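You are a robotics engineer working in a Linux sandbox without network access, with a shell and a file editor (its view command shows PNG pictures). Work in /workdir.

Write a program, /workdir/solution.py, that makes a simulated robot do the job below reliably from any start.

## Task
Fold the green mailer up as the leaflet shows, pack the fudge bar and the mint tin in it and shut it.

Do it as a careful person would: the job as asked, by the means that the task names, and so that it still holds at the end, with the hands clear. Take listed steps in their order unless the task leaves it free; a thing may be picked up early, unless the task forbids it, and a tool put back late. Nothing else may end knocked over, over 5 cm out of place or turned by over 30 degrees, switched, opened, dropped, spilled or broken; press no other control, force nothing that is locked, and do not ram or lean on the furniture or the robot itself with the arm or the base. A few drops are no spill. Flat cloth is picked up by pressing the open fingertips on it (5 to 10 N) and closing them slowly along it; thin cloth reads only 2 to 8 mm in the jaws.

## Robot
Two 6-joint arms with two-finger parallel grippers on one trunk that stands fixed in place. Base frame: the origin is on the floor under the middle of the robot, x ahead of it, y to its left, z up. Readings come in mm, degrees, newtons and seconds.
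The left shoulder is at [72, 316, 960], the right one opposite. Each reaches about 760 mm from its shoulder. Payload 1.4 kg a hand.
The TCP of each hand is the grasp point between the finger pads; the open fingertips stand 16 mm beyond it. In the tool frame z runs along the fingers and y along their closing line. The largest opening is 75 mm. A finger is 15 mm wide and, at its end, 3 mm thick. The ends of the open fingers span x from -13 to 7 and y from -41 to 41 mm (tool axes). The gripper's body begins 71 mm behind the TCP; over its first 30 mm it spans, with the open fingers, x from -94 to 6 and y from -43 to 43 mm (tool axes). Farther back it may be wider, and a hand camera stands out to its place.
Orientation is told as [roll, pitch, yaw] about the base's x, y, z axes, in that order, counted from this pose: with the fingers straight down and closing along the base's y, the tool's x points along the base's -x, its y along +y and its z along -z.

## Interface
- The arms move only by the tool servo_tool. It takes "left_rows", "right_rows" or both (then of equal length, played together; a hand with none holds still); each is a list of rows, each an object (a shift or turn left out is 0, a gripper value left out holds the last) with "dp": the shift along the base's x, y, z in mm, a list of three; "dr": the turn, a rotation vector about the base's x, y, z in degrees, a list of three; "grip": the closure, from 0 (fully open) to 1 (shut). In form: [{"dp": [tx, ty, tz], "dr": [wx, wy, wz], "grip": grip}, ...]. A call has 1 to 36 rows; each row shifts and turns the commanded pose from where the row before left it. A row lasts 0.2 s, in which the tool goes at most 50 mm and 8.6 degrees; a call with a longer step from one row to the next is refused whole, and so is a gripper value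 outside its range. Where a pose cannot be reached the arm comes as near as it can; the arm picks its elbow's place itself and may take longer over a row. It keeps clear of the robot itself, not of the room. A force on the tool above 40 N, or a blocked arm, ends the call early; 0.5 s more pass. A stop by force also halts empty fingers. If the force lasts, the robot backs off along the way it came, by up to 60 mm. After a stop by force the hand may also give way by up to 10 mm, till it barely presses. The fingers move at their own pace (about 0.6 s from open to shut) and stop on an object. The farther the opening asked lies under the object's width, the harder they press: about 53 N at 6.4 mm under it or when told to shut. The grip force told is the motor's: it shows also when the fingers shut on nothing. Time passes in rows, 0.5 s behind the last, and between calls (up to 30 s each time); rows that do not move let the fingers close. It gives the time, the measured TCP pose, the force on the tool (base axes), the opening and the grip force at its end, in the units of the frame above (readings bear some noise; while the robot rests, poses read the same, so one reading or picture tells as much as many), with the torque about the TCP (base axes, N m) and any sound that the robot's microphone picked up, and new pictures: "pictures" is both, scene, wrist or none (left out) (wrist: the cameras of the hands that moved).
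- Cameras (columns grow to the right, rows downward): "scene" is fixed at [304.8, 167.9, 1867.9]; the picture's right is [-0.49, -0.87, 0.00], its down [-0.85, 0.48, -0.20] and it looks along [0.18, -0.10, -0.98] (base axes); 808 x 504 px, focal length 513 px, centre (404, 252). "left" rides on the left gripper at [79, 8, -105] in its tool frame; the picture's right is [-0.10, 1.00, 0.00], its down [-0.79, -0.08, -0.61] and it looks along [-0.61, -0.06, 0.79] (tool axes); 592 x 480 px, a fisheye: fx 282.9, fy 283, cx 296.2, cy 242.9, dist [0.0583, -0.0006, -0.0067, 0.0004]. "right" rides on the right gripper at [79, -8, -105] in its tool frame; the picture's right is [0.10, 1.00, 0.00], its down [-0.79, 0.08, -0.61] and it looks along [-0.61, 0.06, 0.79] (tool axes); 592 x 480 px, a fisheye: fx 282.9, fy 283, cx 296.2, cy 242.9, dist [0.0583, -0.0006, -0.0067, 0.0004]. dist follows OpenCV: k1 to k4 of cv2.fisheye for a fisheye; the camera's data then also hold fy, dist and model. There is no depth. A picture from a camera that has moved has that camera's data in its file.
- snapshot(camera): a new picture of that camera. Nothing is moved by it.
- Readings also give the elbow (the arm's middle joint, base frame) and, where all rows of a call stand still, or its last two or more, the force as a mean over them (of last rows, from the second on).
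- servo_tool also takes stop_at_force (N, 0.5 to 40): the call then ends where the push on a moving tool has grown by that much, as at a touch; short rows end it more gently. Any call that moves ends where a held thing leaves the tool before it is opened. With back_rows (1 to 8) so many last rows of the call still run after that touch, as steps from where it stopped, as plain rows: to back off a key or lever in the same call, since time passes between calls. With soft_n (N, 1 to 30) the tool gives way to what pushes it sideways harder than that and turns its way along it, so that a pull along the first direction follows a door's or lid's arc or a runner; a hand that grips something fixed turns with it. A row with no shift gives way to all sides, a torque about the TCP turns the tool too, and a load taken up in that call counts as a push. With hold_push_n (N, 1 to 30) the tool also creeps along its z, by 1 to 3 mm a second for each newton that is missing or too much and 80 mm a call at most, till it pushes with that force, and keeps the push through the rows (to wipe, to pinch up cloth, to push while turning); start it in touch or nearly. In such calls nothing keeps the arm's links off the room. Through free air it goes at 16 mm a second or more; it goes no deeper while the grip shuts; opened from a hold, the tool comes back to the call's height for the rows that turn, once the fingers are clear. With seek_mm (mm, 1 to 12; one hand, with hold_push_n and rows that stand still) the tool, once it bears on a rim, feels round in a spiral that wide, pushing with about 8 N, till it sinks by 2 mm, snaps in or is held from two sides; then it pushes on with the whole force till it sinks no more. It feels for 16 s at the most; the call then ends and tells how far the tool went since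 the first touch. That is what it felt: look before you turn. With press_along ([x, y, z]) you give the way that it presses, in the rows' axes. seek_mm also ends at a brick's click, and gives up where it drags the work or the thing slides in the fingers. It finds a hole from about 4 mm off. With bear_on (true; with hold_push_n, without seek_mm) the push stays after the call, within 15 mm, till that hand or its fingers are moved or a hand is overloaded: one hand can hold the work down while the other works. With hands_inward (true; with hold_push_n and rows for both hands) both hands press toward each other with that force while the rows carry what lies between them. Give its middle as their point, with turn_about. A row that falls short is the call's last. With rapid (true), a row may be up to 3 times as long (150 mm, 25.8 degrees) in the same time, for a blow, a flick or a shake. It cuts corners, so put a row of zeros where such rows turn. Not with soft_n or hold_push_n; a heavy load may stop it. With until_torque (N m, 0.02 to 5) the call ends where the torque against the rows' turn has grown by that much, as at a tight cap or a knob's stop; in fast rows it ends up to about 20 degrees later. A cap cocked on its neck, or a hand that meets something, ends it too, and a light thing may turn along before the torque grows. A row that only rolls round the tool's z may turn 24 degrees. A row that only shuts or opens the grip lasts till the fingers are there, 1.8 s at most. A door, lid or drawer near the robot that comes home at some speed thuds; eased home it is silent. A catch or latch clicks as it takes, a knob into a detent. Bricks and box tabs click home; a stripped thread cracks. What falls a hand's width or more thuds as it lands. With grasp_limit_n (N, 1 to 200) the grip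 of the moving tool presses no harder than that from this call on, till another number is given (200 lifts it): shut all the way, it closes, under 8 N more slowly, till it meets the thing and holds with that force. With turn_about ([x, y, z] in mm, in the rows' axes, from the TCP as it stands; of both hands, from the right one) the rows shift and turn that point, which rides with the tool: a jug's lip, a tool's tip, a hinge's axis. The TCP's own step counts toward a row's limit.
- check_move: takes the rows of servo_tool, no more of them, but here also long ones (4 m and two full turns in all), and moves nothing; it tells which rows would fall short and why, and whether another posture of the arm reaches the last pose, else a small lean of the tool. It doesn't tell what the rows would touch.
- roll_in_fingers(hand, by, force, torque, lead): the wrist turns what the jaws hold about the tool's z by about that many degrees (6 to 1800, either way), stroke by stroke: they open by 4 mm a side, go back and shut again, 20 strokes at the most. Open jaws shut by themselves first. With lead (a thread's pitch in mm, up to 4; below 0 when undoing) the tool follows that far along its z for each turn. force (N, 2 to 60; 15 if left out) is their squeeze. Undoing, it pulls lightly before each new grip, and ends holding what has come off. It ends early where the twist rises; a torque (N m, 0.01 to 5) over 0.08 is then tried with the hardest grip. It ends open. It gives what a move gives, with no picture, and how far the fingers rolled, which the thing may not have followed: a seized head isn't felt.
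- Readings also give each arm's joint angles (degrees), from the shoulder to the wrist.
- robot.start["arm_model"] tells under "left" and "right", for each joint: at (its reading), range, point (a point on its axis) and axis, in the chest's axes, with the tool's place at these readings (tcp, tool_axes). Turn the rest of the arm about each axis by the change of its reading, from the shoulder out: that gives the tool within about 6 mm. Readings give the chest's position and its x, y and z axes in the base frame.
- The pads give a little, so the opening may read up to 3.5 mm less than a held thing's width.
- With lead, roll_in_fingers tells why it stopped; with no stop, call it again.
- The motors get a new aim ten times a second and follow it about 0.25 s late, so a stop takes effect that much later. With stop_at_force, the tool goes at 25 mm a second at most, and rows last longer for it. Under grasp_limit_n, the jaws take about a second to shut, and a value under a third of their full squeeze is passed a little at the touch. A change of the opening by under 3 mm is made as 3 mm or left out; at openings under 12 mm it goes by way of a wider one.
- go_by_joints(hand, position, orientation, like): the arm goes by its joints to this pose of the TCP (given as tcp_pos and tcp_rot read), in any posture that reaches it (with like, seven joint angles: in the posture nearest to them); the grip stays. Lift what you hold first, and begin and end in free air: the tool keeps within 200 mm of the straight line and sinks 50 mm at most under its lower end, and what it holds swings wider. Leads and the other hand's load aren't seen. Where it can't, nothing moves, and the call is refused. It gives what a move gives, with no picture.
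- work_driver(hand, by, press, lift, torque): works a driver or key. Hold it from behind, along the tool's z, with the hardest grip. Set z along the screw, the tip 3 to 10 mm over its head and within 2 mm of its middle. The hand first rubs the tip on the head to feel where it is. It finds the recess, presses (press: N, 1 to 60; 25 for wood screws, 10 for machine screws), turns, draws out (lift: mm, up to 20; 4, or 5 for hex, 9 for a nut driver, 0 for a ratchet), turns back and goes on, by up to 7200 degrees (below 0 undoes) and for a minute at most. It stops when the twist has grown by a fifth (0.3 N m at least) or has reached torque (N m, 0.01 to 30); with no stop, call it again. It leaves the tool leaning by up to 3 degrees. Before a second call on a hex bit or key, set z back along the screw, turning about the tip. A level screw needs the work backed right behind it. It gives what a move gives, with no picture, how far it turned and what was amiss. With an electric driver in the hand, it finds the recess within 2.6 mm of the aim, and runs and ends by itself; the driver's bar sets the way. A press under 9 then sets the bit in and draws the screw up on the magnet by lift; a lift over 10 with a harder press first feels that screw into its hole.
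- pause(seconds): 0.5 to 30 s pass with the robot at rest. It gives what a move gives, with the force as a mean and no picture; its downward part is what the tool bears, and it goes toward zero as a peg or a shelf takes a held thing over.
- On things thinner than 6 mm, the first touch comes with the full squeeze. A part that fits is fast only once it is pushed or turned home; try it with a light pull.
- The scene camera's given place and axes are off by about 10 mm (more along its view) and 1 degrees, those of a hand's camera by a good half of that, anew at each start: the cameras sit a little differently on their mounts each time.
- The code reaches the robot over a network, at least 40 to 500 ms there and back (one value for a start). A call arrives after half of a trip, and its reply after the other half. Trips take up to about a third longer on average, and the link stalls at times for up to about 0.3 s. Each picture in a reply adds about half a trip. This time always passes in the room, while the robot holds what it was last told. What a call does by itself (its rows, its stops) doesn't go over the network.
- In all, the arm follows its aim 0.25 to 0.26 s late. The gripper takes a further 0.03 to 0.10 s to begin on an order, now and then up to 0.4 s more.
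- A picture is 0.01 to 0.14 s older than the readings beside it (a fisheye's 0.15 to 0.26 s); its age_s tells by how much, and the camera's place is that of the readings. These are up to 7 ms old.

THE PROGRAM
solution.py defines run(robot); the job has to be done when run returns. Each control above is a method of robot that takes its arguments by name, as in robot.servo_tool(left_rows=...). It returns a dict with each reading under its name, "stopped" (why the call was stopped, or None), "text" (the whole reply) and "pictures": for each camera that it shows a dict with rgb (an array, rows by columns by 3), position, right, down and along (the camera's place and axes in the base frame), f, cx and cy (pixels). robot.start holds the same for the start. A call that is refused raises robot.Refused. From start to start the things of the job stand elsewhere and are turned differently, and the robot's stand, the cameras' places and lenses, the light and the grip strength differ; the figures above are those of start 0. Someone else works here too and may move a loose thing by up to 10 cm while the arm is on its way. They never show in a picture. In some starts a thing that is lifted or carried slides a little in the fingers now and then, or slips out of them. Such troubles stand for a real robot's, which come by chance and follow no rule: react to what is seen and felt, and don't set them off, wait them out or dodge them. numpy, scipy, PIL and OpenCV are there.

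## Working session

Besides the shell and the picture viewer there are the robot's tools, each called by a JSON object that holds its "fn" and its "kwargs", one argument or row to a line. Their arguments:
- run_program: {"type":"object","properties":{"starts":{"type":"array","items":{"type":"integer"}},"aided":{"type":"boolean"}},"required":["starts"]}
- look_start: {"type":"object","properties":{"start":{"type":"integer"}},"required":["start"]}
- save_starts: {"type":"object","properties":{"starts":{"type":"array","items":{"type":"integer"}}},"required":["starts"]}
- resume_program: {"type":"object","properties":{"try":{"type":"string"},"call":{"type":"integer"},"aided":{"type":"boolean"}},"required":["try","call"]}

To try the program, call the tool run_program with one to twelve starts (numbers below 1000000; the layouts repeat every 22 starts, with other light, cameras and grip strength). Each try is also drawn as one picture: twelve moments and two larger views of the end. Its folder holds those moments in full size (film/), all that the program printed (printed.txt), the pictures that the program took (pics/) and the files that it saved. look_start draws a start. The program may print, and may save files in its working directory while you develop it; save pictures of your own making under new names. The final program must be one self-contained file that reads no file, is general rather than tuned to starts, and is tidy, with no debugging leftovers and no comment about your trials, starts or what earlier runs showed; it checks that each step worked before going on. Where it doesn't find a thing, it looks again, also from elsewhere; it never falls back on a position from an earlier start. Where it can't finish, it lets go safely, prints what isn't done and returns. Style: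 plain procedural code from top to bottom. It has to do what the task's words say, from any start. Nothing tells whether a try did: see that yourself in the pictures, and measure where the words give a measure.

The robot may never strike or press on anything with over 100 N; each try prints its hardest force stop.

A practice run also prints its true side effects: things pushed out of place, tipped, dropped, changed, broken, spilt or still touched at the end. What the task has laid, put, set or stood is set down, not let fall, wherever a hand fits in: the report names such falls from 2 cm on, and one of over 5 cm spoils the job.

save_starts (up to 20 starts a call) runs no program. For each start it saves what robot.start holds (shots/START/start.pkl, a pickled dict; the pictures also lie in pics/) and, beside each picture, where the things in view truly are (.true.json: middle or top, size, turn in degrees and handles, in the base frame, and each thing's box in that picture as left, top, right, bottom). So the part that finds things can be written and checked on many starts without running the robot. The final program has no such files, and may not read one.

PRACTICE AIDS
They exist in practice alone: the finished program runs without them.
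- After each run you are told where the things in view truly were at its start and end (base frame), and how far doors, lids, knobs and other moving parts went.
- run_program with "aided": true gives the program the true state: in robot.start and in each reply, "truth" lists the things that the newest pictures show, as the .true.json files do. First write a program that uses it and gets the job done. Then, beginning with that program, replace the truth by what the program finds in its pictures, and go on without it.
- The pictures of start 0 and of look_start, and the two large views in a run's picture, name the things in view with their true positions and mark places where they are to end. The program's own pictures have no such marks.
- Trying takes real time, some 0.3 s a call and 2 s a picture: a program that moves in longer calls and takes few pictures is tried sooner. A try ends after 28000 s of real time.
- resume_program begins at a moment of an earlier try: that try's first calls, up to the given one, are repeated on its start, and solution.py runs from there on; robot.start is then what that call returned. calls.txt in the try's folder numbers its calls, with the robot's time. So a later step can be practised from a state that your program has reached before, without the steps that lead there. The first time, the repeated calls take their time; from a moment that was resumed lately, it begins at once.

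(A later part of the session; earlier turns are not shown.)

```bash
cd /workdir; cat dev/driver.py; cat dev/parts/10_head.py dev/parts/20_mailer.py
```

```text
"""dev harness: builds the program from parts, logs every call with the truth, saves state for resume"""
import sys,os,glob,types,pickle,time,traceback; import numpy as np, cv2
np.set_printoptions(precision=1,suppress=True,linewidth=200)
def source(): return ''.join(open(f).read() for f in sorted(glob.glob('/workdir/dev/parts/*.py')))
def build():
    M=types.ModuleType('main'); src=source(); exec(compile(src,'main','exec'),M.__dict__); M._src=src; return M
def short(n): return {'floor':'floor','front':'F','back':'B','lid':'L','tuck':'T'}.get(n) or ''.join(w[0] for w in n.split())
NAME={'front wall':'front','back wall':'back','lid':'lid','tuck':'tuck','tuck flap':'tuck','lid tuck':'tuck'}
for h in('left','right'): NAME.update({f'{h} front ear':f'{h} front ear',f'{h} back ear':f'{h} back ear',f'{h} lid wing':f'{h} wing',f'{h} outer wall':f'{h} outer',f'{h} wall top':f'{h} top',f'{h} inner wall':f'{h} inner'})
fm=lambda v,f='%.0f':','.join(f%x for x in v)
D=types.SimpleNamespace(n=0,folds={},place=None,gauge=None,items={},fresh=set(),tilt=0,z=0,shown={})
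def P(*a): print(*a,file=open('log.txt','a'))
def note(r):
    D.fresh=set()
    for t in r.get('truth') or []:
        n=t['name']
        if n=='green mailer': D.place=np.array([*t['centre'][:2],t['yaw']],float); D.tilt=t['tilt']; D.z=t['centre'][2]-741; D.fresh.add('floor')
        elif 'now' in t and n.startswith('green mailer'):
            k=NAME.get(n[13:],n[13:]); D.folds[k]=t['now']; D.fresh.add(k)
        elif n in('fudge bar','mint tin'): D.items[n]=np.array([*t['centre'][:2],t['yaw'],t['centre'][2]-749,t['tilt']],float)
class Wrap:
    def __init__(s,robot): s.r=robot; s.start=robot.start; s.Refused=robot.Refused
    def __getattr__(s,k):
        f=getattr(s.r,k)
        def call(**kw):
            r=f(**kw); D.n+=1; note(r); D.last=r; return r
        return call
def to_cal(p):
    a,b=D.gauge; d=b[2]-a[2]; c,s=np.cos(np.radians(d)),np.sin(np.radians(d)); return np.r_[b[:2]+np.array([[c,-s],[s,c]])@(p[:2]-a[:2]),p[2]+d]
def attach(M,robot,resume=None):
    note(robot.start); W=Wrap(robot); open('program.py','w').write(M._src)
    if resume:
        rig,box,d=pickle.load(open(resume,'rb')); M.rig.__dict__.update(rig); M.box.__dict__.update(box); D.__dict__.update(d); note(robot.start); M.rig.robot=W; M.rig.reply=robot.start
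    play=M.play
    def logged(tracks,**k):
        fr=sys._getframe(1)
        while fr.f_code.co_name in('move','travel','set_opening','rest','work','hold_down','let_up','move_both','swing','bear_down'): fr=fr.f_back
        try: r=play(tracks,**k)
        finally:
            Y=M.yawed(M.box.place[2]); R=M.rig.reply
            ch=[f'{short(n)}={a:.0f}' for n,a in D.folds.items() if abs(a-D.shown.get(n,0))>1.5]; D.shown.update({n:a for n,a in D.folds.items() if abs(a-D.shown.get(n,0))>1.5})
            pl=fm(D.place)+('/z%.0f,t%.0f'%(D.z,D.tilt) if D.tilt or D.z else '') if D.place is not None else ''
            if pl!=D.shown.get('pl'): ch.insert(0,'box'+pl); D.shown['pl']=pl
            for n,p in D.items.items():
                if fm(p)!=D.shown.get(n): ch.append(n[:4]+fm(p)); D.shown[n]=fm(p)
            P('%d %s:%d'%(D.n,fr.f_code.co_name,fr.f_lineno),*['%s @%s e%s F%s w%.0f'%(h[0],fm((M.pose_now(h)[0]-M.on_box(0,0,0))@Y),fm((M.pose_now(h)[0]-M.aimed_pose(h)[0])@Y),fm(np.array(R[h+'_wrist_force'])@Y),M.width_now(h)) for h in tracks],*ch,(R['stopped'] or '')[:80],*[l[:110] for l in R['text'].split('\n') if l.strip() and not l.startswith(('t:','left_','right_','chest','left joints','right joints','truth','stopped'))][:3])
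        return r
    M.play=logged; return W
def save(M,tag):
    rig={k:v for k,v in M.rig.__dict__.items() if k not in('robot','reply')}; d={k:v for k,v in D.__dict__.items() if k!='last'}
    pickle.dump((rig,dict(M.box.__dict__),d),open(f'{tag}.pkl','wb')); P(f'== {tag} call {D.n} t={M.rig.reply["t"]:.0f}')
def use_truth(M):
    def locate(*a,**k):
        M.box.place=to_cal(D.place); M.box.folds.update({n:a for n,a in D.folds.items() if n in M.PANELS})
        M.rig.items={n:to_cal(p) for n,p in D.items.items()}
    M.locate=locate; locate()
def snap(M,tag,*cams):
    for c in cams:
        r=M.rig.robot.snapshot(camera=c); cv2.imwrite(f'{tag}_{c}.png',r['pictures'][c]['rgb'][...,::-1])
def begin(robot,G,resume=None,truth=True):
    M=build(); W=attach(M,robot,resume and f'/workdir/runs/{resume}.pkl')
    if not resume:
        M.get_ready(W); views=M.calibrate(); M.map_table(views); pickle.dump(views,open('views.pkl','wb'))
        if D.place is not None: D.gauge=(D.place.copy(),M.box.place.copy())
        P('gauge',D.gauge,len(views),M.rig.table)
        for h,a in M.rig.arms.items(): P(h,a.offsets,a.shift,a.tip_shift,a.camera[0]-a.mount[0])
    if truth: use_truth(M)
    if not resume: save(M,'cal')
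    G.update({k:v for k,v in M.__dict__.items() if k[0]!='_' and k!='run'}); return M
def offline(state,G):
    M=build(); rig,box,d=pickle.load(open(f'/workdir/runs/{state}.pkl','rb')); M.rig.__dict__.update(rig); M.box.__dict__.update(box); D.__dict__.update(d)
    G.update({k:v for k,v in M.__dict__.items() if k[0]!='_' and k!='run'}); return M
"""Fold the green mailer, pack the fudge bar and the mint tin in it, and shut it.

Lengths are in mm, angles in degrees.  The work frame is the robot's base frame with z = 0 on the table.
The mailer's frame lies in the middle of its floor: u to the right, v toward the lid, z up.
A hand's pose is (position of the point between its fingertips, tool axes).
"""
from types import SimpleNamespace

import cv2
import numpy as np
from scipy.ndimage import map_coordinates
from scipy.optimize import least_squares
from scipy.sparse.csgraph import dijkstra

TABLE_HEIGHT = 740.0
HANDS = ("left", "right")
SIDE = {"left": -1, "right": 1}
OTHER = {"left": "right", "right": "left"}
JOINTS = [0, 1, 3, 4, 5, 6]
TIP = 16.0
OPEN = 75.0
STIFFNESS = np.array([80.0, 80.0, 80.0, 40.0, 15.0, 15.0])

rig = SimpleNamespace()
box = SimpleNamespace()


class Failed(Exception):
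    """A step did not work."""


# ---------------------------------------------------------------- geometry

def vec(*values):
    return np.array(values, float)


def sin(angle):
    return np.sin(np.radians(angle))


def cos(angle):
    return np.cos(np.radians(angle))


def unit(v):
    return np.asarray(v, float) / np.linalg.norm(v)


def wrap(angle):
    return (angle + 180) % 360 - 180


def rotation(rotvec):
    return cv2.Rodrigues(np.radians(np.asarray(rotvec, float)))[0]


def rotvec(matrix):
    return np.degrees(cv2.Rodrigues(matrix)[0].ravel())


def yawed(angle):
    return rotation([0, 0, angle])


def squared_up(matrix):
    u, _, v = np.linalg.svd(matrix)
    return u @ v


def tool_axes(heading, lean=0.0, back=0.0):
    """Fingers down, with the hand's bulge toward `heading`.  The wrist then leans away from the bulge by `back`,
    and to the right of it by `lean`."""
    return yawed(heading) @ rotation([lean, 0, 0]) @ rotation([0, -back, 0]) @ np.diag([-1.0, 1.0, -1.0])


def along_outline(corners, step):
    """Points along a closed polygon, and the direction of its edge at each."""
    points, directions = [], []
    for a, b in zip(corners, np.roll(corners, -1, axis=0)):
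        count = int(np.ceil(np.linalg.norm(b - a) / step))
        points += [a + (b - a) * (i + 0.5) / count for i in range(count)]
        directions += [unit(b - a)] * count
    return np.array(points), np.array(directions)


# ---------------------------------------------------------------- the mailer's pattern

CARD = 3.0
FLOOR_U, FLOOR_V = 93.2, 56.5
EAR_U, WING_U = 90.0, 81.5
LID_V, TUCK_V = 119.5, 229.4
FRONT_EDGE, TUCK_EDGE, SIDE_EDGE = 119.7, 287.3, 225.0
WALL = 63.0


def make_panels():
    """name: parent, a point of its crease, the crease's axis, and its outline in the flat blank."""
    def panel(parent, pivot, axis, outline):
        outline = np.c_[np.array(outline, float), np.full(len(outline), CARD / 2)]
        rim, direction = along_outline(outline, 7.0)
        grid = np.mgrid[-228:229:12, -114:290:12].reshape(2, -1).T.astype(float)
        flat = outline[:, :2].astype(np.float32)
        face = [(*p, CARD / 2) for p in grid if cv2.pointPolygonTest(flat, tuple(p), True) > 2]
        return SimpleNamespace(parent=parent, pivot=vec(*pivot, CARD / 2), axis=vec(*axis, 0), outline=outline,
                               rim=rim, direction=direction, face=np.array(face).reshape(-1, 3))

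    def both_halves(half):
        return half + [(-u, v) for u, v in reversed(half)]

    panels = {
        "floor": panel(None, (0, 0), (1, 0), both_halves([(94.5, -57.8), (94.5, 57.8)])),
        "front": panel("floor", (0, -FLOOR_V), (-1, 0), both_halves([(91.3, -FRONT_EDGE), (91.3, -FLOOR_V)])),
        "back": panel("floor", (0, FLOOR_V), (1, 0), both_halves([(91.3, FLOOR_V), (91.3, 120.7)])),
        "lid": panel("back", (0, LID_V), (1, 0), both_halves([(83.5, LID_V), (83.5, 230.8)])),
        "tuck": panel("lid", (0, TUCK_V), (1, 0), both_halves(
            [(78.5, TUCK_V), (78.5, 266), (76.9, 274), (72.3, 281), (65.5, 285.6), (57.5, TUCK_EDGE)])),
    }
    ear = [(EAR_U, 60.5), (139, 60.5), (143.6, 65), (143.6, 103.5), (120, 116.4), (EAR_U, 116.4)]
    wing = [(WING_U, 123), (93, 125), (100, 128.5), (108, 134.5), (117.5, 144.5), (137, 169.6), (137, 204.6),
            (WING_U, 222.4)]
    for side in HANDS:
        s = SIDE[side]
        for name, parent, crease, outline in (
                ("front ear", "front", EAR_U, [(u, -v) for u, v in ear]),
                ("back ear", "back", EAR_U, ear),
                ("wing", "lid", WING_U, wing),
                ("outer", "floor", FLOOR_U, [(FLOOR_U, -57.8), (157.8, -57.8), (157.8, 57.8), (FLOOR_U, 57.8)]),
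                ("top", side + " outer", 156.3, [(156.3, -55), (164.5, -55), (164.5, 55), (156.3, 55)]),
                ("inner", side + " top", 163.2, [(163.2, -52.6), (SIDE_EDGE, -52.6), (SIDE_EDGE, 52.6), (163.2, 52.6)])):
            panels[f"{side} {name}"] = panel(parent, (s * crease, 0), (0, -s), [(s * u, v) for u, v in outline])
    return panels


PANELS = make_panels()


def panel_frames(place, folds):
    """For each panel, the (R, t) that takes its points in the flat blank to the work frame."""
    frames = {}
    for name, panel in PANELS.items():
        if panel.parent is None:
            frames[name] = yawed(place[2]), vec(place[0], place[1], 0)
        else:
            axes, origin = frames[panel.parent]
            turn = rotation(panel.axis * folds[name])
            frames[name] = axes @ turn, origin + axes @ (panel.pivot - turn @ panel.pivot)
    return frames


def mailer_points(place, folds, part="face"):
    frames = panel_frames(place, folds)
    return np.vstack([getattr(PANELS[name], part) @ axes.T + origin for name, (axes, origin) in frames.items()])


def on_box(u, v, z):
    return vec(box.place[0], box.place[1], 0) + yawed(box.place[2]) @ vec(u, v, z)
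```

```bash
cd /workdir; cat dev/parts/30_arms.py dev/parts/40_motion.py dev/parts/60_tools.py
```

```text
# ---------------------------------------------------------------- the arms

def load_arm(hand):
    """The arm's model, with balls round its links (centre, link, radius, radius against the trunk, finger side)."""
    start = rig.robot.start
    model = start["arm_model"][hand]
    chest = vec(*start["chest position"]) - vec(0, 0, TABLE_HEIGHT)
    arm = SimpleNamespace(zero=np.array(model["at"])[JOINTS], limits=np.array(model["range"])[JOINTS],
                          points=np.array(model["point"])[JOINTS] + chest,
                          axes=np.array([unit(model["axis"][j]) for j in JOINTS]),
                          tool=squared_up(np.array(model["tool_axes"]).T),
                          offsets=np.zeros(6), shift=np.zeros(3), tip_shift=np.zeros(3))
    tcp = chest + model["tcp"]
    arm.tip = tcp + TIP * arm.tool[:, 2]
    arm.aim = arm.zero.copy()
    arm.opening = start[hand + "_width"]
    arm.force = np.zeros(3)
    arm.posture = arm.zero.copy()

    camera_y = -8 * SIDE[hand]
    in_tool = [((x, s * y, z), radius, radius + 6, s) for s in (-1, 1) for x, y, z, radius in (
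        (0, 2, 8, 9), (-5, 3, -4, 11), (-3, 4, -16, 11), (-22, 4, -16, 11), (-2, 7, -32, 14), (-22, 7, -32, 14),
        (-42, 7, -32, 14), (-3, 10, -50, 16), (-25, 10, -50, 16), (-50, 10, -50, 16), (-85, 10, -50, 16))]
    in_tool += [((x, y, -75), 18, 30, 0) for x in (-85, -58, -30, -3) for y in (-35, 0, 35)]
    in_tool += [((-44, 0, z), 32, 42, 0) for z in (-100, -120, -140)] + [((-44, 0, -167), 36, 45, 0)]
    in_tool += [((-88, y, -100), 16, 25, 0) for y in (-15, 15)] + [((87, camera_y, -116), 20, 28, 0)]
    in_tool += [((x, camera_y * (x + 10) / 80, -118), 13, 18, 0) for x in range(-10, 71, 16)]
    balls = [(tcp + arm.tool @ centre, 5, *rest) for centre, *rest in in_tool]
    wrist = tcp + arm.tool @ vec(-44, 0, -167)
    _, shoulder, elbow, joint4, joint5, _ = arm.points
    forearm = unit(joint4 - elbow)
    above = np.cross(arm.axes[3], forearm)
    balls += [(wrist + (joint5 - wrist) * s, 3, 42, 48, 0) for s in (0.9, 1.6)]
    balls += [(joint4 + arm.axes[3] * s, 2, 48, 56, 0) for s in (-10, 10)]
    balls += [(p, 2, 42, 45, 0) for p in np.linspace(elbow + 58 * above * np.sign(above[2]) + 45 * forearm, joint4, 8)]
    balls += [(p, 1, 42, 0, 0) for p in np.linspace(shoulder, elbow, 8)]
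    arm.centres, arm.links, arm.radii, arm.trunk_radii, arm.fingers = (np.array(column) for column in zip(*balls))
    return arm


def link_frames(arm, joints):
    axes, origin, frames = np.eye(3), np.zeros(3), []
    for axis, point, angle in zip(arm.axes, arm.points, joints - arm.zero):
        turn = rotation(axis * angle)
        axes, origin = axes @ turn, origin + axes @ (point - turn @ point)
        frames.append((axes, origin))
    return frames


def model_pose(arm, joints):
    """Where the robot believes its hand to be at these joint readings."""
    axes, origin = link_frames(arm, joints)[-1]
    return axes @ arm.tip + origin, axes @ arm.tool


def true_pose(arm, joints):
    position, axes = model_pose(arm, joints + arm.offsets)
    return position + arm.shift + axes @ arm.tip_shift, axes


def tip_jacobian(arm, joints):
    frames = link_frames(arm, joints)
    tip = frames[-1][0] @ arm.tip + frames[-1][1]
    axes = np.array([f[0] @ axis for f, axis in zip(frames, arm.axes)])
    points = np.array([f[0] @ point + f[1] for f, point in zip(frames, arm.points)])
    return tip, frames[-1][0] @ arm.tool, np.r_[np.cross(axes, tip - points).T, 150 * axes.T]


def solve_joints(arm, pose, seed):
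    """The joint readings near `seed` at which the hand truly stands at `pose`, or None."""
    joints, target = seed + arm.offsets, pose[0] - arm.shift - pose[1] @ arm.tip_shift
    for _ in range(25):
        tip, axes, jacobian = tip_jacobian(arm, joints)
        error = np.r_[target - tip, 150 * np.radians(rotvec(pose[1] @ axes.T))]
        if np.abs(error).max() < 0.05:
            joints = joints - arm.offsets
            return joints if joint_margin(arm, joints) > 1 else None
        step = np.degrees(np.linalg.solve(jacobian.T @ jacobian + 20 * np.eye(6), jacobian.T @ error))
        joints = joints + step * min(1, 20 / np.abs(step).max())
    return None


def leaning_in(arm, joints, force):
    """The command at which the soft joints push with `force` on something that stops them at `joints`."""
    return joints + np.degrees(tip_jacobian(arm, joints)[2][:3].T @ force / 1000 / STIFFNESS)


def joint_margin(arm, joints):
    return np.minimum(joints - arm.limits[:, 0], arm.limits[:, 1] - joints).min()


def posture(hand, pose):
    """The elbow-up joint readings for a pose, or None."""
    arm = rig.arms[hand]
    reach = pose[0] - arm.points[0]
    azimuth = np.degrees(np.arctan2(reach[1], reach[0]))
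    roll = wrap(azimuth - np.degrees(np.arctan2(-pose[1][1, 0], -pose[1][0, 0])))
    return solve_joints(arm, pose, vec(SIDE[hand] * azimuth, 35, 90, 40, 80, SIDE[hand] * np.clip(roll, -100, 100)))


def arm_balls(hand, joints, opening):
    arm = rig.arms[hand]
    frames = link_frames(arm, joints)
    centres = arm.centres + np.outer(arm.fingers * opening / 2, arm.tool[:, 1])
    axes, origins = np.array([f[0] for f in frames]), np.array([f[1] for f in frames])
    return np.einsum("nij,nj->ni", axes[arm.links], centres) + origins[arm.links]


def least_distance(a, radii_a, b, radii_b):
    squares = (a * a).sum(1)[:, None] + (b * b).sum(1) - 2 * a @ b.T
    return (np.sqrt(np.maximum(squares, 0)) - radii_a[:, None] - radii_b).min(initial=1000)


def self_clearance(hand, joints, opening, other_joints=None):
    """How far the arm keeps from the trunk's plate and from the other arm."""
    arm, other = rig.arms[hand], rig.arms[OTHER[hand]]
    balls = arm_balls(hand, joints, opening)
    outside = np.maximum(0, np.maximum(vec(-200, -500, 65) - balls, balls - vec(152, 500, 108)))
    others = arm_balls(OTHER[hand], other.aim if other_joints is None else other_joints, other.opening)
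    return min((np.linalg.norm(outside, axis=1) - arm.trunk_radii).min(),
               least_distance(balls, arm.radii, others, other.radii))


def room_clearance(hand, joints, opening, obstacles):
    """How far the arm keeps from the table and from the given points."""
    arm = rig.arms[hand]
    balls = arm_balls(hand, joints + arm.offsets, opening) + arm.shift
    return min((balls[:, 2] - arm.radii).min(), least_distance(balls, arm.radii, obstacles, 0))


# ---------------------------------------------------------------- moving

def joints_now(hand):
    return np.array(rig.reply[hand + "_joint angles"])[JOINTS]


def pose_now(hand):
    return true_pose(rig.arms[hand], joints_now(hand))


def aimed_pose(hand):
    return true_pose(rig.arms[hand], rig.arms[hand].posture)


def width_now(hand):
    return rig.reply[hand + "_width"]


def stop(position, axes, opening=None, force=(0, 0, 0)):
    """A waypoint: the hand's pose, its opening, and the force that it puts on what it touches there."""
    return position, axes, opening, np.array(force, float)


def play(tracks, **options):
    """Send each hand's track, a list of (posture, opening, force), one row for each entry."""
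    count = max(len(track) for track in tracks.values())
    heard = ""
    for first in range(0, count, 36):
        rows = {}
        for hand, track in tracks.items():
            arm = rig.arms[hand]
            rows[hand + "_rows"] = []
            for i in range(first, min(count, first + 36)):
                arm.posture, opening, arm.force = track[min(i, len(track) - 1)]
                aim = leaning_in(arm, arm.posture, arm.force)
                (p0, r0), (p1, r1) = model_pose(arm, arm.aim), model_pose(arm, aim)
                row = {"dp": (p1 - p0 - TIP * (r1[:, 2] - r0[:, 2])).tolist(), "dr": rotvec(r1 @ r0.T).tolist()}
                if opening != arm.opening:
                    row["grip"] = float(1 - opening / OPEN)
                rows[hand + "_rows"].append(row)
                arm.aim, arm.opening = aim, opening
        rig.reply = rig.robot.servo_tool(**rows, **options)
        heard += rig.reply["text"]
        if rig.reply["stopped"] or "out of reach" in rig.reply["text"]:
            for hand in tracks:
                arm = rig.arms[hand]
                arm.aim = arm.posture = joints_now(hand)
                arm.force = np.zeros(3)
            raise Failed("a move was cut short: %s" % (rig.reply["stopped"] or "out of reach"))
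    return heard


def straight_track(hand, stops, speed=80, turn=32, start=None):
    """The track through the stops in straight lines; None if it is out of reach."""
    arm = rig.arms[hand]
    joints, opening, force = start or (arm.posture, arm.opening, arm.force)
    (position, axes), track = true_pose(arm, joints), []
    for target, target_axes, target_opening, target_force in stops:
        target_opening = opening if target_opening is None else target_opening
        shift, swing = target - position, rotvec(target_axes @ axes.T)
        steps = int(np.ceil(max(np.linalg.norm(shift) / (0.2 * speed), np.linalg.norm(swing) / (0.2 * turn),
                                np.linalg.norm(target_force - force) / (0.05 * speed), 0.5)))
        for share in np.arange(1, steps + 1) / steps:
            joints = solve_joints(arm, (position + share * shift, rotation(share * swing) @ axes), joints)
            if joints is None:
                return None
            track.append((joints, round(opening + share * (target_opening - opening), 1),
                          force + share * (target_force - force)))
        position, axes, opening, force = target, target_axes, target_opening, target_force
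    return track


def move(hand, stops, speed=80, turn=32, hold=0.0, **options):
    """Take one hand through the stops, and let it stay at the last for `hold` seconds."""
    track = straight_track(hand, stops, speed, turn)
    if track is None:
        raise Failed(f"the {hand} hand can't reach its path")
    return play({hand: track + track[-1:] * round(hold / 0.2)}, **options)


def set_opening(hand, opening, hold=0.6, **options):
    arm = rig.arms[hand]
    return play({hand: [(arm.posture, opening, arm.force)] * max(1, round(hold / 0.2))}, **options)


def joint_track(hand, postures, opening):
    """The track that goes by the joints from each of the postures to the next."""
    arm, track = rig.arms[hand], []
    for a, b in zip(postures, postures[1:]):
        poses = [model_pose(arm, joints) for joints in np.linspace(a, b, 9)]
        rows = max(max(np.linalg.norm(p1 - p0) / 42, np.linalg.norm(rotvec(r1 @ r0.T)) / 8)
                   for (p0, r0), (p1, r1) in zip(poses, poses[1:]))
        track += [(joints, opening, np.zeros(3)) for joints in np.linspace(a, b, int(8 * rows) + 2)[1:]]
    return track


def obstacle_points():
    points = [mailer_points(box.place, box.folds), mailer_points(box.place, box.folds, "rim"), rig.fixtures]
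    points += [item_points(name, place) for name, place in rig.items.items()]
    points = np.vstack(points)
    return points[points[:, 2] > 5]


def route(hand, goal, opening):
    """A track to the posture `goal` that keeps clear of everything, or None."""
    arm, obstacles = rig.arms[hand], obstacle_points()
    widths = {opening, arm.opening}

    def clearance(joints):
        return min(min(room_clearance(hand, joints, w, obstacles), self_clearance(hand, joints, w) + 8) for w in widths)

    def is_clear(a, b):
        ends = [(nodes[i], room) for i, room in enumerate(room_at_ends) if i in (a, b)]
        return all(clearance(joints) >= min([14] + [room - 1 + 0.3 * np.abs(joints - end).max() for end, room in ends])
                   for joints in np.linspace(nodes[a], nodes[b], int(np.abs(nodes[a] - nodes[b]).max() / 2.5) + 4)[1:-1])

    nodes, aside = [arm.posture, goal], vec(0, -SIDE[hand], 0)
    room_at_ends = [clearance(joints) for joints in nodes]
    for end in nodes[:2]:
        position, axes = true_pose(arm, end)
        places = [position - d * axes[:, 2] for d in (40, 100)] + [position + vec(0, 0, d) for d in (50, 120)]
        places += [vec(*position[:2], z) + d * aside + vec(x, 0, 0)
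                   for z in (position[2] + 40, 200, 275) for d in (0, 110, 220) for x in (0, -80)]
        nodes += [solve_joints(arm, (place, axes), end) for place in places]
        nodes += [posture(hand, (place, tool_axes(0, 0, back))) for place in places[4:] for back in (0, 30) if place[2] > 190]
    nodes = np.array(nodes[:2] + [joints for joints in nodes[2:] if joints is not None and clearance(joints) > 14])
    costs, checked = np.linalg.norm((nodes[:, None] - nodes) * vec(1, 1, 1, 0.7, 0.7, 0.4), axis=2) + 4, set()
    for _ in range(400):
        before = dijkstra(costs, indices=0, return_predecessors=True)[1]
        if before[1] < 0:
            break
        way = [1]
        while way[0] != 0:
            way.insert(0, before[way[0]])
        for a, b in zip(way, way[1:]):
            if (a, b) not in checked and not is_clear(a, b):
                costs[a, b] = costs[b, a] = 0
                break
            checked.add((a, b))
        else:
            return joint_track(hand, list(nodes[way]), opening)
    return None


def travel(hand, place, hold=0.2, **options):
    """Go through free air to a stop."""
    goal = posture(hand, place)
    track = None if goal is None else route(hand, goal, rig.arms[hand].opening if place[2] is None else place[2])
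    if track is None:
        raise Failed(f"the {hand} hand finds no way to its place")
    play({hand: track + track[-1:] * round(hold / 0.2)}, **options)


def rest_pose(hand):
    return stop(vec(290, -330 * SIDE[hand], 190), tool_axes(0))


def rest(hand):
    if np.linalg.norm(aimed_pose(hand)[0] - rest_pose(hand)[0]) > 1:
        travel(hand, rest_pose(hand), hold=0)


# ---------------------------------------------------------------- holding the mailer down, and lifting a flap

def planned(hand, stops):
    """A few postures along the stops, and how much room they leave to the joints' limits and the robot itself."""
    first = posture(hand, stops[0])
    track = None if first is None else straight_track(hand, stops, 250, 100, (first, stops[0][2], stops[0][3]))
    if track is None:
        return None, -np.inf
    away = posture(OTHER[hand], rest_pose(OTHER[hand]))
    return track, min(min(2 * joint_margin(rig.arms[hand], joints), self_clearance(hand, joints, opening, away))
                      for joints, opening, _ in track)


def hold_stops(point, axes, force):
    point = point - vec(0, 0, min(axes[2] @ (x, y, 0) for x in (-5, 6) for y in (-3, 3)))
    return [stop(point + vec(0, 0, 25), axes, 0), stop(point, axes, 0), stop(point, axes, 0, (0, 0, -force))]


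def hold_down(hand, stops):
    travel(hand, stops[0])
    move(hand, stops[1:], 50)


def let_up(hand, height=30):
    position, axes = aimed_pose(hand)
    move(hand, [stop(position, axes), stop(position + vec(0, 0, height), axes)], 100)


def flap_frame(crease, outward, flip, back=0.0):
    """Gives stops for the outer fingertip in the upright plane that runs from a point of a crease toward `outward`."""
    out = yawed(outward)[:, 0]

    def at(distance, height, tilt, opening, push=0.0, lift=0.0):
        axes = tool_axes(outward + 90 * flip, flip * tilt, back)
        point = vec(*crease[:2], height) + distance * out
        return stop(point + axes[:, 1] * flip * opening / 2, axes, opening, vec(0, 0, lift) - push * out)

    return at


def work(hand, stops, speed=80, turn=32, hold=0.0):
    """Take a hand through the stops while the other one, which holds the mailer down, leans against its push."""
    track, other = straight_track(hand, stops, speed, turn), rig.arms[OTHER[hand]]
    if track is None:
        raise Failed(f"the {hand} hand can't reach its path")
    track += track[-1:] * round(hold / 0.2)
    bracing = [(other.posture, other.opening, vec(*-0.5 * force[:2], other.force[2])) for _, _, force in track]
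    return play({hand: track, OTHER[hand]: bracing})


def swing(hand, stops, speed=80):
    """Push a flap round through the stops, each aimed farther by what the soft arm fell short at those before."""
    extra = np.zeros(3)
    for position, axes, opening, force in stops:
        work(hand, [stop(position + extra, axes, opening, force)], speed)
        extra = np.clip(extra + 0.6 * (position - pose_now(hand)[0]), -14, 14)


def bear_down(hand, force, hold=0.0):
    """Press with this force where the fingertips now stand."""
    return move(hand, [stop(pose_now(hand)[0], aimed_pose(hand)[1], None, force)], 100, hold=hold)


def lift_stops(at, length, angle, push=10):
    """Set a fingertip against a flat flap's edge, carry the edge up by friction, and let it go."""
    stops = [at(length + 12, 25, 6, 40), at(length + 12, 0, 6, 40, 0, -3), at(length, 0, 6, 40, 4, -4),
             at(length, 0, 6, 40, push, -4)]
    for a in np.linspace(0, angle, 7)[1:]:
        stops.append(at(length * cos(a), length * sin(a) + 0.5, 6 - 0.85 * a, 40, push * cos(a) + 2 * sin(a), 2 * cos(a) - push * sin(a)))
    return stops + [stop(*stops[-1][:3]), at(length + 15, length * sin(angle), 10, 40)]


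def lift_edge(hand, stops):
    travel(hand, stops[0])
    move(hand, stops[1:2], 60, hold=0.2)
    work(hand, stops[2:4], 40, hold=0.2)
    work(hand, stops[4:-2], 90, hold=1)
    work(hand, stops[-2:], 120)


def pushing(at, angle, radius, force=0.0, tilt=50, down=0.0):
    """The stop at which shut fingers bear on the back of a flap that stands at `angle`."""
    return at(radius * cos(angle) + 4 * sin(angle), radius * sin(angle) - 3 * cos(angle) + 1.5, tilt, 0,
              force * sin(angle), force * cos(angle) - down)
```

```bash
cd /workdir; cat dev/parts/70_walls.py dev/parts/72_ears.py; cat solution.py; cat runs/044_start4/log.txt; cat runs/043_start4/log.txt
```

```text
# ---------------------------------------------------------------- the front and back walls

def hands_by_side():
    """The hands on the front's side and on the lid's side, and the u of the line along which both work."""
    lid_left = cos(box.place[2]) > 0
    return ("right", "left", -25) if lid_left else ("left", "right", 25)


def across(hand, u, v, toward, back=0.0):
    """Stops in the plane across the crease at v; `toward` is 1 for the lid's side and -1 for the front's."""
    return flap_frame(on_box(u, v, 0), box.place[2] + 90 * toward, SIDE[hand], back)


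def holding(hand, u, v, lean, back=0.0, force=18):
    """Stops that press on the flat card with the wrist leaning to the hand's own side."""
    return hold_stops(on_box(u, v, CARD), tool_axes(wrap(4 * box.place[2]) / 4, SIDE[hand] * lean, back), force)


def rock_floor_up():
    """Hold the back wall down and lift the front edge, so that the back crease keeps the blank off the table."""
    front, back, u = hands_by_side()
    hold_down(back, holding(back, u, 105, 25, force=20))
    lift_edge(front, lift_stops(across(front, u, FLOOR_V, -1), FRONT_EDGE + FLOOR_V, 30))


def start_front_wall():
    front, back, u = hands_by_side()
    at = across(front, u, -FLOOR_V, -1)
    move(front, [at(WALL + 20, 30, 50, 0), at(WALL + 14, 5, 50, 0), at(WALL - 15, 4, 50, 0)], 100)
    let_up(back)
    stops = holding(back, u, 12, 20)
    move(back, stops[:1])
    move(back, stops[1:], 50)
    work(front, [pushing(at, a, 47, 6) for a in (25, 50)], 100, hold=0.6)
    work(front, [at(80, 25, 50, 0), at(80, 70, 50, 0)], 100)
    let_up(back, 50)


def fold_back_wall():
    front, back, u = hands_by_side()
    at, length = across(back, u, FLOOR_V, 1), TUCK_EDGE - FLOOR_V
    travel(back, at(length + 20, 40, 50, 0))
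    hold = holding(front, u, -35, 51, force=22)
    hold_down(front, hold)
    move(back, [at(length + 14, 5, 50, 0), at(length - 16, 5, 50, 0)])
    work(back, [pushing(at, a, 212, 1.5) for a in (15, 30, 45, 60, 75, 90)], 180, hold=1.2)
    work(back, [pushing(at, a, 212, 0, tilt) for a, tilt in ((70, 50), (50, 52), (32, 60))] + [at(150, 45, 68, 0)], 200)
    work(back, [pushing(at, 45, 52, 0, 68)], 120)
    swing(back, [pushing(at, a, 53, 7, 78 - a / 5) for a in (60, 78, 96, 112, 126, 139)])
    forward = on_box(0, -1, 0) - on_box(0, 0, 0)
    bear_down(back, 4 * forward - vec(0, 0, 13))
    aside = stop(hold[1][0] + vec(0, 0, 8) - 175 * hold[1][1][:, 2], hold[1][1])
    move(front, [hold[1], aside], 150)
    for wait in (0.4, 0.4, 7):
        bear_down(back, 5 * forward - vec(0, 0, 21), wait)
    move(back, [pushing(at, 140, 48, 0, 48, 6), pushing(at, 130, 48, 0, 50, 2)], 60)
    move(front, [stop(hold[1][0] + vec(0, 0, 10), hold[1][1]), hold[2]], 120)
    work(back, [pushing(at, a, 48, 0, 60) for a in (115, 98, 80)] + [at(70, 60, 50, 0)], 100)
    at = across(back, u, FLOOR_V, 1, 45)
    work(back, [at(70, 255, 10, 0), at(-65, 255, 5, 0), at(-65, 208, 5, 0)], 200, 40)
    work(back, [at(30, 208, 5, 0)], 100, hold=0.4)
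    work(back, [at(-55, 190, 5, 0)], 100)
    let_up(front, 50)


def fold_front_wall():
    front, back, u = hands_by_side()
    at = across(front, -0.7 * u, -FLOOR_V, -1)
    move(front, [at(WALL + 25, 55, 58, 0)], 100)
    hold = holding(back, 1.1 * u, 12, 3, 17)
    move(back, hold[:1], 120)
    move(back, hold[1:], 50)
    move(front, [at(WALL + 14, 4, 58, 0), at(WALL - 15, 4, 58, 0)], 100)
    swing(front, [pushing(at, a, 49, 7, 56 + a / 16) for a in (25, 45, 63, 81, 98, 113, 127)])
    work(front, [pushing(at, 141, 49, 10, 64, 2)], 60, hold=5)
    work(front, [pushing(at, a, 47, 0, 58) for a in (120, 95, 70)] + [at(75, 60, 50, 0)], 100)
    let_up(back, 80)
    rest(front)


def turn_box(goal):
    """Take the mailer by its front wall and set it at the goal."""
    _, hand, u = hands_by_side()
    angle = box.folds["front"] + 6

    def grasp(place, height, above=0.0):
        axes = tool_axes(place[2] + 90 + 90 * SIDE[hand], SIDE[hand] * (angle - 90), 24)
        return stop(placed(place, vec(1.6 * u, -FLOOR_V - 38 * cos(angle), 38 * sin(angle) + height)) - above * axes[:, 2], axes)

    move(hand, [stop(*grasp(box.place, 0, 42)[:2], 50), grasp(box.place, 0)], 100)
    set_opening(hand, 0, 1.2, grasp_limit_n=15)
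    way = [box.place + share * vec(*(goal - box.place)[:2], wrap(goal[2] - box.place[2])) for share in np.linspace(0, 1, 9)]
    move(hand, [grasp(place, 3) for place in way] + [grasp(goal, 0)], 100, 40)
    set_opening(hand, 50)
    move(hand, [grasp(goal, 0, 45)], 100)
    rest(hand)


# ---------------------------------------------------------------- the ears and the side walls

def bearing(name, point, folds, axes, force=0.0, gap=4.0):
    """The stop at which shut fingers bear on the outside of a panel, at a point of the flat blank, with these folds."""
    turn, origin = panel_frames(box.place, {**box.folds, **folds})[name]
    return stop(turn @ vec(*point, -gap) + origin, axes, 0, force * turn[:, 2])


def box_axes(hand, lean, back, heading=0.0):
    """Tool axes for the mailer with its lid away from the robot; lean and heading count toward the hand's own side."""
    return tool_axes(box.place[2] + 90 - SIDE[hand] * heading, SIDE[hand] * lean, back)


def on_front_wall(hand, angle=90.0, height=0.0, down=0.0, above=0.0):
    """The stop at which a hand, leaning to its own side, has the middle of the front wall between its fingers."""
    axes = box_axes(hand, angle - 90, 48, -90)
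    along = yawed(box.place[2]) @ vec(0, -cos(angle), sin(angle))
    return stop(on_box(SIDE[hand] * 5, -FLOOR_V, 1.5 + height) + (28 + above) * along, axes, None, (0, 0, -down))


def grip_front_wall(hand):
    """Take the front wall, stand it upright, and hold the mailer down by it."""
    angle = box.folds["front"]
    travel(hand, stop(*on_front_wall(hand, angle, above=60)[:2], 40))
    move(hand, [on_front_wall(hand, angle)], hold=0.2)
    set_opening(hand, 0, 1.2, grasp_limit_n=25)
    move(hand, [on_front_wall(hand, angle, down=6), on_front_wall(hand, down=12)], 60)
    box.folds["front"] = 90


def release_front_wall(hand):
    move(hand, [on_front_wall(hand)])
    set_opening(hand, 36)
    move(hand, [on_front_wall(hand, above=65)], 120)


def fold_ear(hand, end):
    """Sweep an ear round as far as it goes and hold it there, so that it stays at about a right angle."""
    name, s = f"{hand} {end} ear", SIDE[hand]
    if end == "back":
        point, approach = (s * (EAR_U + 38), FLOOR_V + 18), [on_box(s * 168, 98, 45), on_box(s * 122, 96, 20)]
        tools = (45, 4, 0), (48, -8, 16), (53, -10, 26), (55, -9, 28), (57, -6, 28), (58, -3, 29), (58, 0, 32)
    else:
        point, approach = (s * (EAR_U + 38), -FLOOR_V - 26), [on_box(s * 165, -100, 70), on_box(s * 128, -92, 26)]
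        tools = (35, 5), (35, 5), (35, 10), (35, 15), (30, 20), (25, 22), (22, 22)
    axes = [box_axes(hand, *tool) for tool in tools]
    travel(hand, stop(approach[0], axes[0], 0))
    move(hand, [stop(approach[1], axes[0])], 100)
    work(hand, [bearing(name, point, {name: a}, tool, 2.5) for a, tool in zip((0, 25, 50, 75, 100, 120), axes)], 100)
    work(hand, [bearing(name, point, {name: 153 if end == "back" else 135}, axes[-1], 3)], 60, hold=4)
    work(hand, [bearing(name, point, {name: a}, axes[4]) for a in (110, 80, 55)], 100)
    box.folds[name] = 92


def stand_back_wall(hand):
    """Push the lid from behind, by its wing, till the back wall's ears stand on the floor."""
    s, axes = SIDE[hand], box_axes(hand, 58, 8)

    def behind(u, angle):
        return bearing(hand + " wing", (s * u, 185), {"back": angle, "lid": 0, hand + " wing": 0}, axes, gap=7)

    travel(hand, stop(*behind(172, 60)[:2], 0))
    move(hand, [behind(110, 60), behind(110, 80)], 100)
    move(hand, [behind(110, 100)], 50, hold=0.6)
    move(hand, [behind(110, 86), behind(172, 86)], 100)
    box.folds["back"] = 91


def roll_side_wall(hand):
    """Raise the outer wall, roll the inner wall over the ears, and pinch the two together."""
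    s, holder = SIDE[hand], OTHER[hand]

    def crank(outer, roll, radius, lean, back, force, opening=0):
        folds = {hand + " outer": outer, hand + " top": roll / 2, hand + " inner": roll / 2}
        position, axes, _, push = bearing(hand + " inner", (s * (163 + radius), -10), folds, box_axes(hand, lean, back), force, 3)
        return stop(position - s * axes[:, 1] * opening / 2, axes, opening, push)

    def astride(inner, outer, height, down=0.0):
        return stop(on_box(s * (inner + outer) / 2, -10, height), box_axes(hand, 0, 18), outer - inner, (0, 0, -down))

    low = box_axes(hand, 50, 0)
    travel(hand, stop(on_box(s * (SIDE_EDGE + 20), -25, 35), low, 0))
    move(holder, [on_front_wall(holder, 90), on_front_wall(holder, 90, 20)], 60)
    move(hand, [stop(on_box(s * (SIDE_EDGE + 14), -25, 5), low), stop(on_box(s * (SIDE_EDGE - 9), -25, 5), low)])
    move(holder, [on_front_wall(holder), on_front_wall(holder, down=12)], 60)
    work(hand, [crank(a, 0, 44, 50, back, 2) for a, back in ((15, 0), (35, 0), (55, 5), (75, 10), (92, 15))], 130)
    work(hand, [crank(92, roll, 40, lean, 18, 5, opening) for roll, lean, opening in ((25, 35, 0), (45, 18, 0), (65, 5, 18), (80, 0, 50))], 80)
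    work(hand, [astride(51, 103, 62, 6), astride(53, 103, 40, 8), astride(56, 102, 24, 4)], 60, hold=0.4)
    work(hand, [astride(70, 99, 22, 2), astride(81, 97, 24)], 20)
    heard = set_opening(hand, 0, 1.2, grasp_limit_n=20)
    heard += move(hand, [stop(*astride(81, 97, 20)[:2], None, (0, 0, -22))], 40, hold=0.6)
    move(hand, [stop(*astride(81, 97, 20)[:2])])
    set_opening(hand, 36)
    move(hand, [astride(72, 108, 90)], 120)
    return heard


import sys; sys.path.insert(0,'/workdir/dev')
from driver import *
def run(robot):
    M=begin(robot,globals(),'043_start4/side')
    try:
        hand='right'; s=1
        def astride(inner, outer, height, down=0.0, keep=False):
            return stop(on_box(s * (inner + outer) / 2, -10, height), box_axes(hand, 0, 18), None if keep else outer - inner, (0, 0, -down))
        move(hand,[astride(72,108,30)]); set_opening(hand,0,1.2,grasp_limit_n=20)
        move(hand,[astride(81,99,28,12,1)],40,hold=.4)
        move(hand,[astride(81,99,26,24,1)],40,hold=.4)
        set_opening(hand,36); move(hand,[astride(72,108,26)]); move(hand,[astride(72,108,95)],120)
        ax=box_axes(hand,35,10)
        move(hand,[stop(on_box(86,-10,95),ax,0),stop(on_box(86,-10,66),ax,0)])
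        for f in(8,18,28): move(hand,[stop(on_box(86,-10,66),ax,0,(0,0,-f))],hold=1)
        move(hand,[stop(on_box(86,-10,100),ax,0)])
        rest(hand); release_front_wall('left'); rest('left'); M.locate(); save(M,'side')
        grip_front_wall('right'); roll_side_wall('left')
    except Exception: P(traceback.format_exc()[-600:])
    snap(M,'end','scene','left')
177 run:9 r @90,-10,33 e-0,0,3 F1,-2,3 w36 box419,12,-86 
178 run:9 r @92,-11,32 e2,-1,2 F1,-1,2 w9 ro=90 
179 run:10 r @92,-13,30 e2,-3,2 F1,-2,14 w9 
180 run:11 r @93,-15,28 e3,-5,2 F2,-2,26 w9 
181 run:12 r @100,-29,1 e10,-19,-25 F1,1,16 w36 
182 run:12 r @91,-14,22 e1,-4,-4 F-0,1,-1 w36 box419,12,-86/z1,t0 
183 run:12 r @91,-12,91 e1,-2,-4 F1,-1,-2 w36 
184 run:14 r @84,1,79 e-2,11,13 F2,-0,2 w0 box419,12,-86 rw=-0 B=82 
185 run:15 r @91,5,66 e5,15,-0 F1,0,6 w0 rw=-4 L=-3 
186 run:15 r @92,4,64 e6,14,-2 F3,-1,16 w0 
187 run:15 r @93,1,59 e7,11,-7 F4,-1,26 w0 
188 run:16 r @86,-12,97 e-0,-2,-3 F-0,-0,-2 w0 box419,11,-86/z1,t0 rw=-1 L=-2 
189 run:17 r @336,-167,190 e-0,2,0 F-1,3,1 w0 
190 release_front_wall:1085 l @-1,-59,30 e4,-2,0 F-0,-0,-1 w2 ri=108 
191 release_front_wall:1086 l @-3,-59,28 e2,-3,-1 F0,1,-1 w36 box419,11,-86 
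192 release_front_wall:1087 l @-4,-59,91 e1,-3,-3 F-0,0,-1 w36 
193 run:17 l @-319,-109,187 e2,-2,-3 F-0,2,-1 w36 
== side call 193 t=492
194 grip_front_wall:1077 r @6,-56,91 e1,-1,2 F-1,1,0 w40 
195 grip_front_wall:1078 r @5,-56,32 e0,0,3 F0,-0,0 w40 
196 grip_front_wall:1079 r @5,-57,31 e0,-1,1 F0,-1,1 w2 box421,12,-86/z1,t0 
197 grip_front_wall:1080 r @6,-58,28 e1,-2,-1 F2,-2,14 w3 ri=107 
198 roll_side_wall:1135 l @-242,-28,36 e3,-3,1 F-0,-0,2 w0 box421,12,-86 ri=68 rt=48 rbe=86 ro=74 
199 roll_side_wall:1136 r @5,-59,48 e-0,-2,-2 F0,0,-2 w3 box419,11,-86/z9,t8 ri=66 ro=52 F=82 
200 roll_side_wall:1137 l @-218,-25,4 e-2,0,-1 F-4,-0,2 w0 box419,10,-86/z9,t8 
201 roll_side_wall:1138 r @7,-60,28 e2,-3,-1 F5,-1,14 w3 box419,10,-86/z1,t0 F=91 lo=3 lt=2 
202 roll_side_wall:1139 l @-89,-11,116 e4,-1,0 F-0,3,-1 w0 r @7,-59,28 e2,-2,-1 F4,-3,14 w3 box421,9,-87/z1,t0 li=6 lo=87 lt=7 
203 roll_side_wall:1140 l @-69,-14,74 e4,-4,-6 F-3,-5,1 w50 r @7,-58,29 e2,-2,-1 F2,-2,12 w3 box421,9,-87 li=13 lt=75 
204 roll_side_wall:1141 l @-75,-14,20 e4,-4,-4 F-1,-4,2 w46 r @7,-59,28 e2,-2,-1 F3,-2,14 w3 li=60 lbe=92 lo=90 lt=85 lfe=96 
205 roll_side_wall:1142 l @-83,-13,21 e6,-3,-3 F3,3,-0 w23 r @7,-59,28 e2,-2,-1 F4,-1,14 w3 box421,9,-87/z1,t0 li=77 lbe=90 lt=88 lfe=92 
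206 roll_side_wall:1143 l @-88,-12,22 e1,-2,-2 F1,0,1 w9 box421,9,-87 li=110 lt=70 lfe=90 
207 roll_side_wall:1144 l @-90,-15,19 e-1,-5,-1 F1,0,23 w9 
208 roll_side_wall:1145 l @-89,-12,21 e-0,-2,1 F-4,-4,4 w9 li=108 lt=72 
209 roll_side_wall:1146 l @-87,-11,21 e2,-1,1 F0,1,1 w36 
210 roll_side_wall:1147 l @-89,-12,86 e1,-2,-4 F-0,-0,-3 w36 box421,9,-87/z1,t0 
159 run:6 l @-3,-58,28 e2,-1,-2 F-2,-1,14 w3 box418,6,-88/z1,t0 
160 stand_back_wall:1115 r @171,127,108 e-1,-1,-0 F-1,-3,0 w0 box418,6,-88 
161 stand_back_wall:1116 r @110,87,126 e-0,-0,-0 F1,7,-1 w0 box418,6,-88/z1,t0 
162 stand_back_wall:1117 r @110,45,130 e0,3,1 F1,2,-1 w0 box418,6,-88/z3,t2 rw=5 L=3 B=92 F=92 
163 stand_back_wall:1118 r @171,73,130 e-1,-1,1 F-2,-6,0 w0 box418,6,-88/z1,t0 rw=1 L=1 F=90 
== ears call 163 t=418
164 roll_side_wall:1135 r @244,-23,38 e-1,2,3 F0,3,-2 w0 box418,6,-88 
165 roll_side_wall:1136 l @-3,-59,48 e2,-2,-2 F-0,-0,-2 w3 box416,9,-87/z10,t8 B=88 F=82 
166 roll_side_wall:1137 r @221,-24,2 e5,1,-3 F2,1,-1 w0 box416,11,-87/z10,t7 ro=2 
167 roll_side_wall:1138 l @-7,-60,28 e-2,-3,-2 F-4,1,14 w3 box416,10,-87/z1,t0 rt=2 F=90 
168 roll_side_wall:1139 r @90,-12,116 e-4,-2,1 F1,4,-1 w0 l @-7,-59,27 e-2,-2,-2 F-4,-2,13 w3 box418,12,-86 ri=7 rt=7 ro=86 
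169 roll_side_wall:1140 r @68,-17,73 e-4,-7,-6 F1,-4,3 w50 l @-7,-58,28 e-2,-2,-2 F-4,-3,13 w3 ri=13 rt=72 
170 roll_side_wall:1141 r @76,-17,20 e-3,-7,-4 F-0,-1,2 w46 l @-7,-58,28 e-2,-1,-2 F-3,-1,13 w3 ri=51 rt=94 ro=89 rfe=90 
171 roll_side_wall:1142 r @83,-14,20 e-6,-4,-4 F1,-3,1 w23 l @-7,-58,28 e-2,-1,-2 F-3,-0,11 w3 ri=65 rt=96 
172 roll_side_wall:1143 r @84,-14,21 e-5,-4,-3 F-0,-1,2 w20 ri=78 rt=87 
173 roll_side_wall:1144 r @84,-17,19 e-5,-7,-1 F2,-1,22 w19 ri=84 rt=83 B=87 
174 roll_side_wall:1145 r @88,-14,22 e-1,-4,2 F-1,1,1 w9 box419,12,-86 ri=110 rt=70 
175 roll_side_wall:1146 r @89,-13,22 e-0,-3,2 F1,-1,0 w36 box419,12,-86/z1,t0 
176 roll_side_wall:1147 r @91,-13,86 e1,-3,-4 F0,-0,-3 w36 
== side call 176 t=450
```

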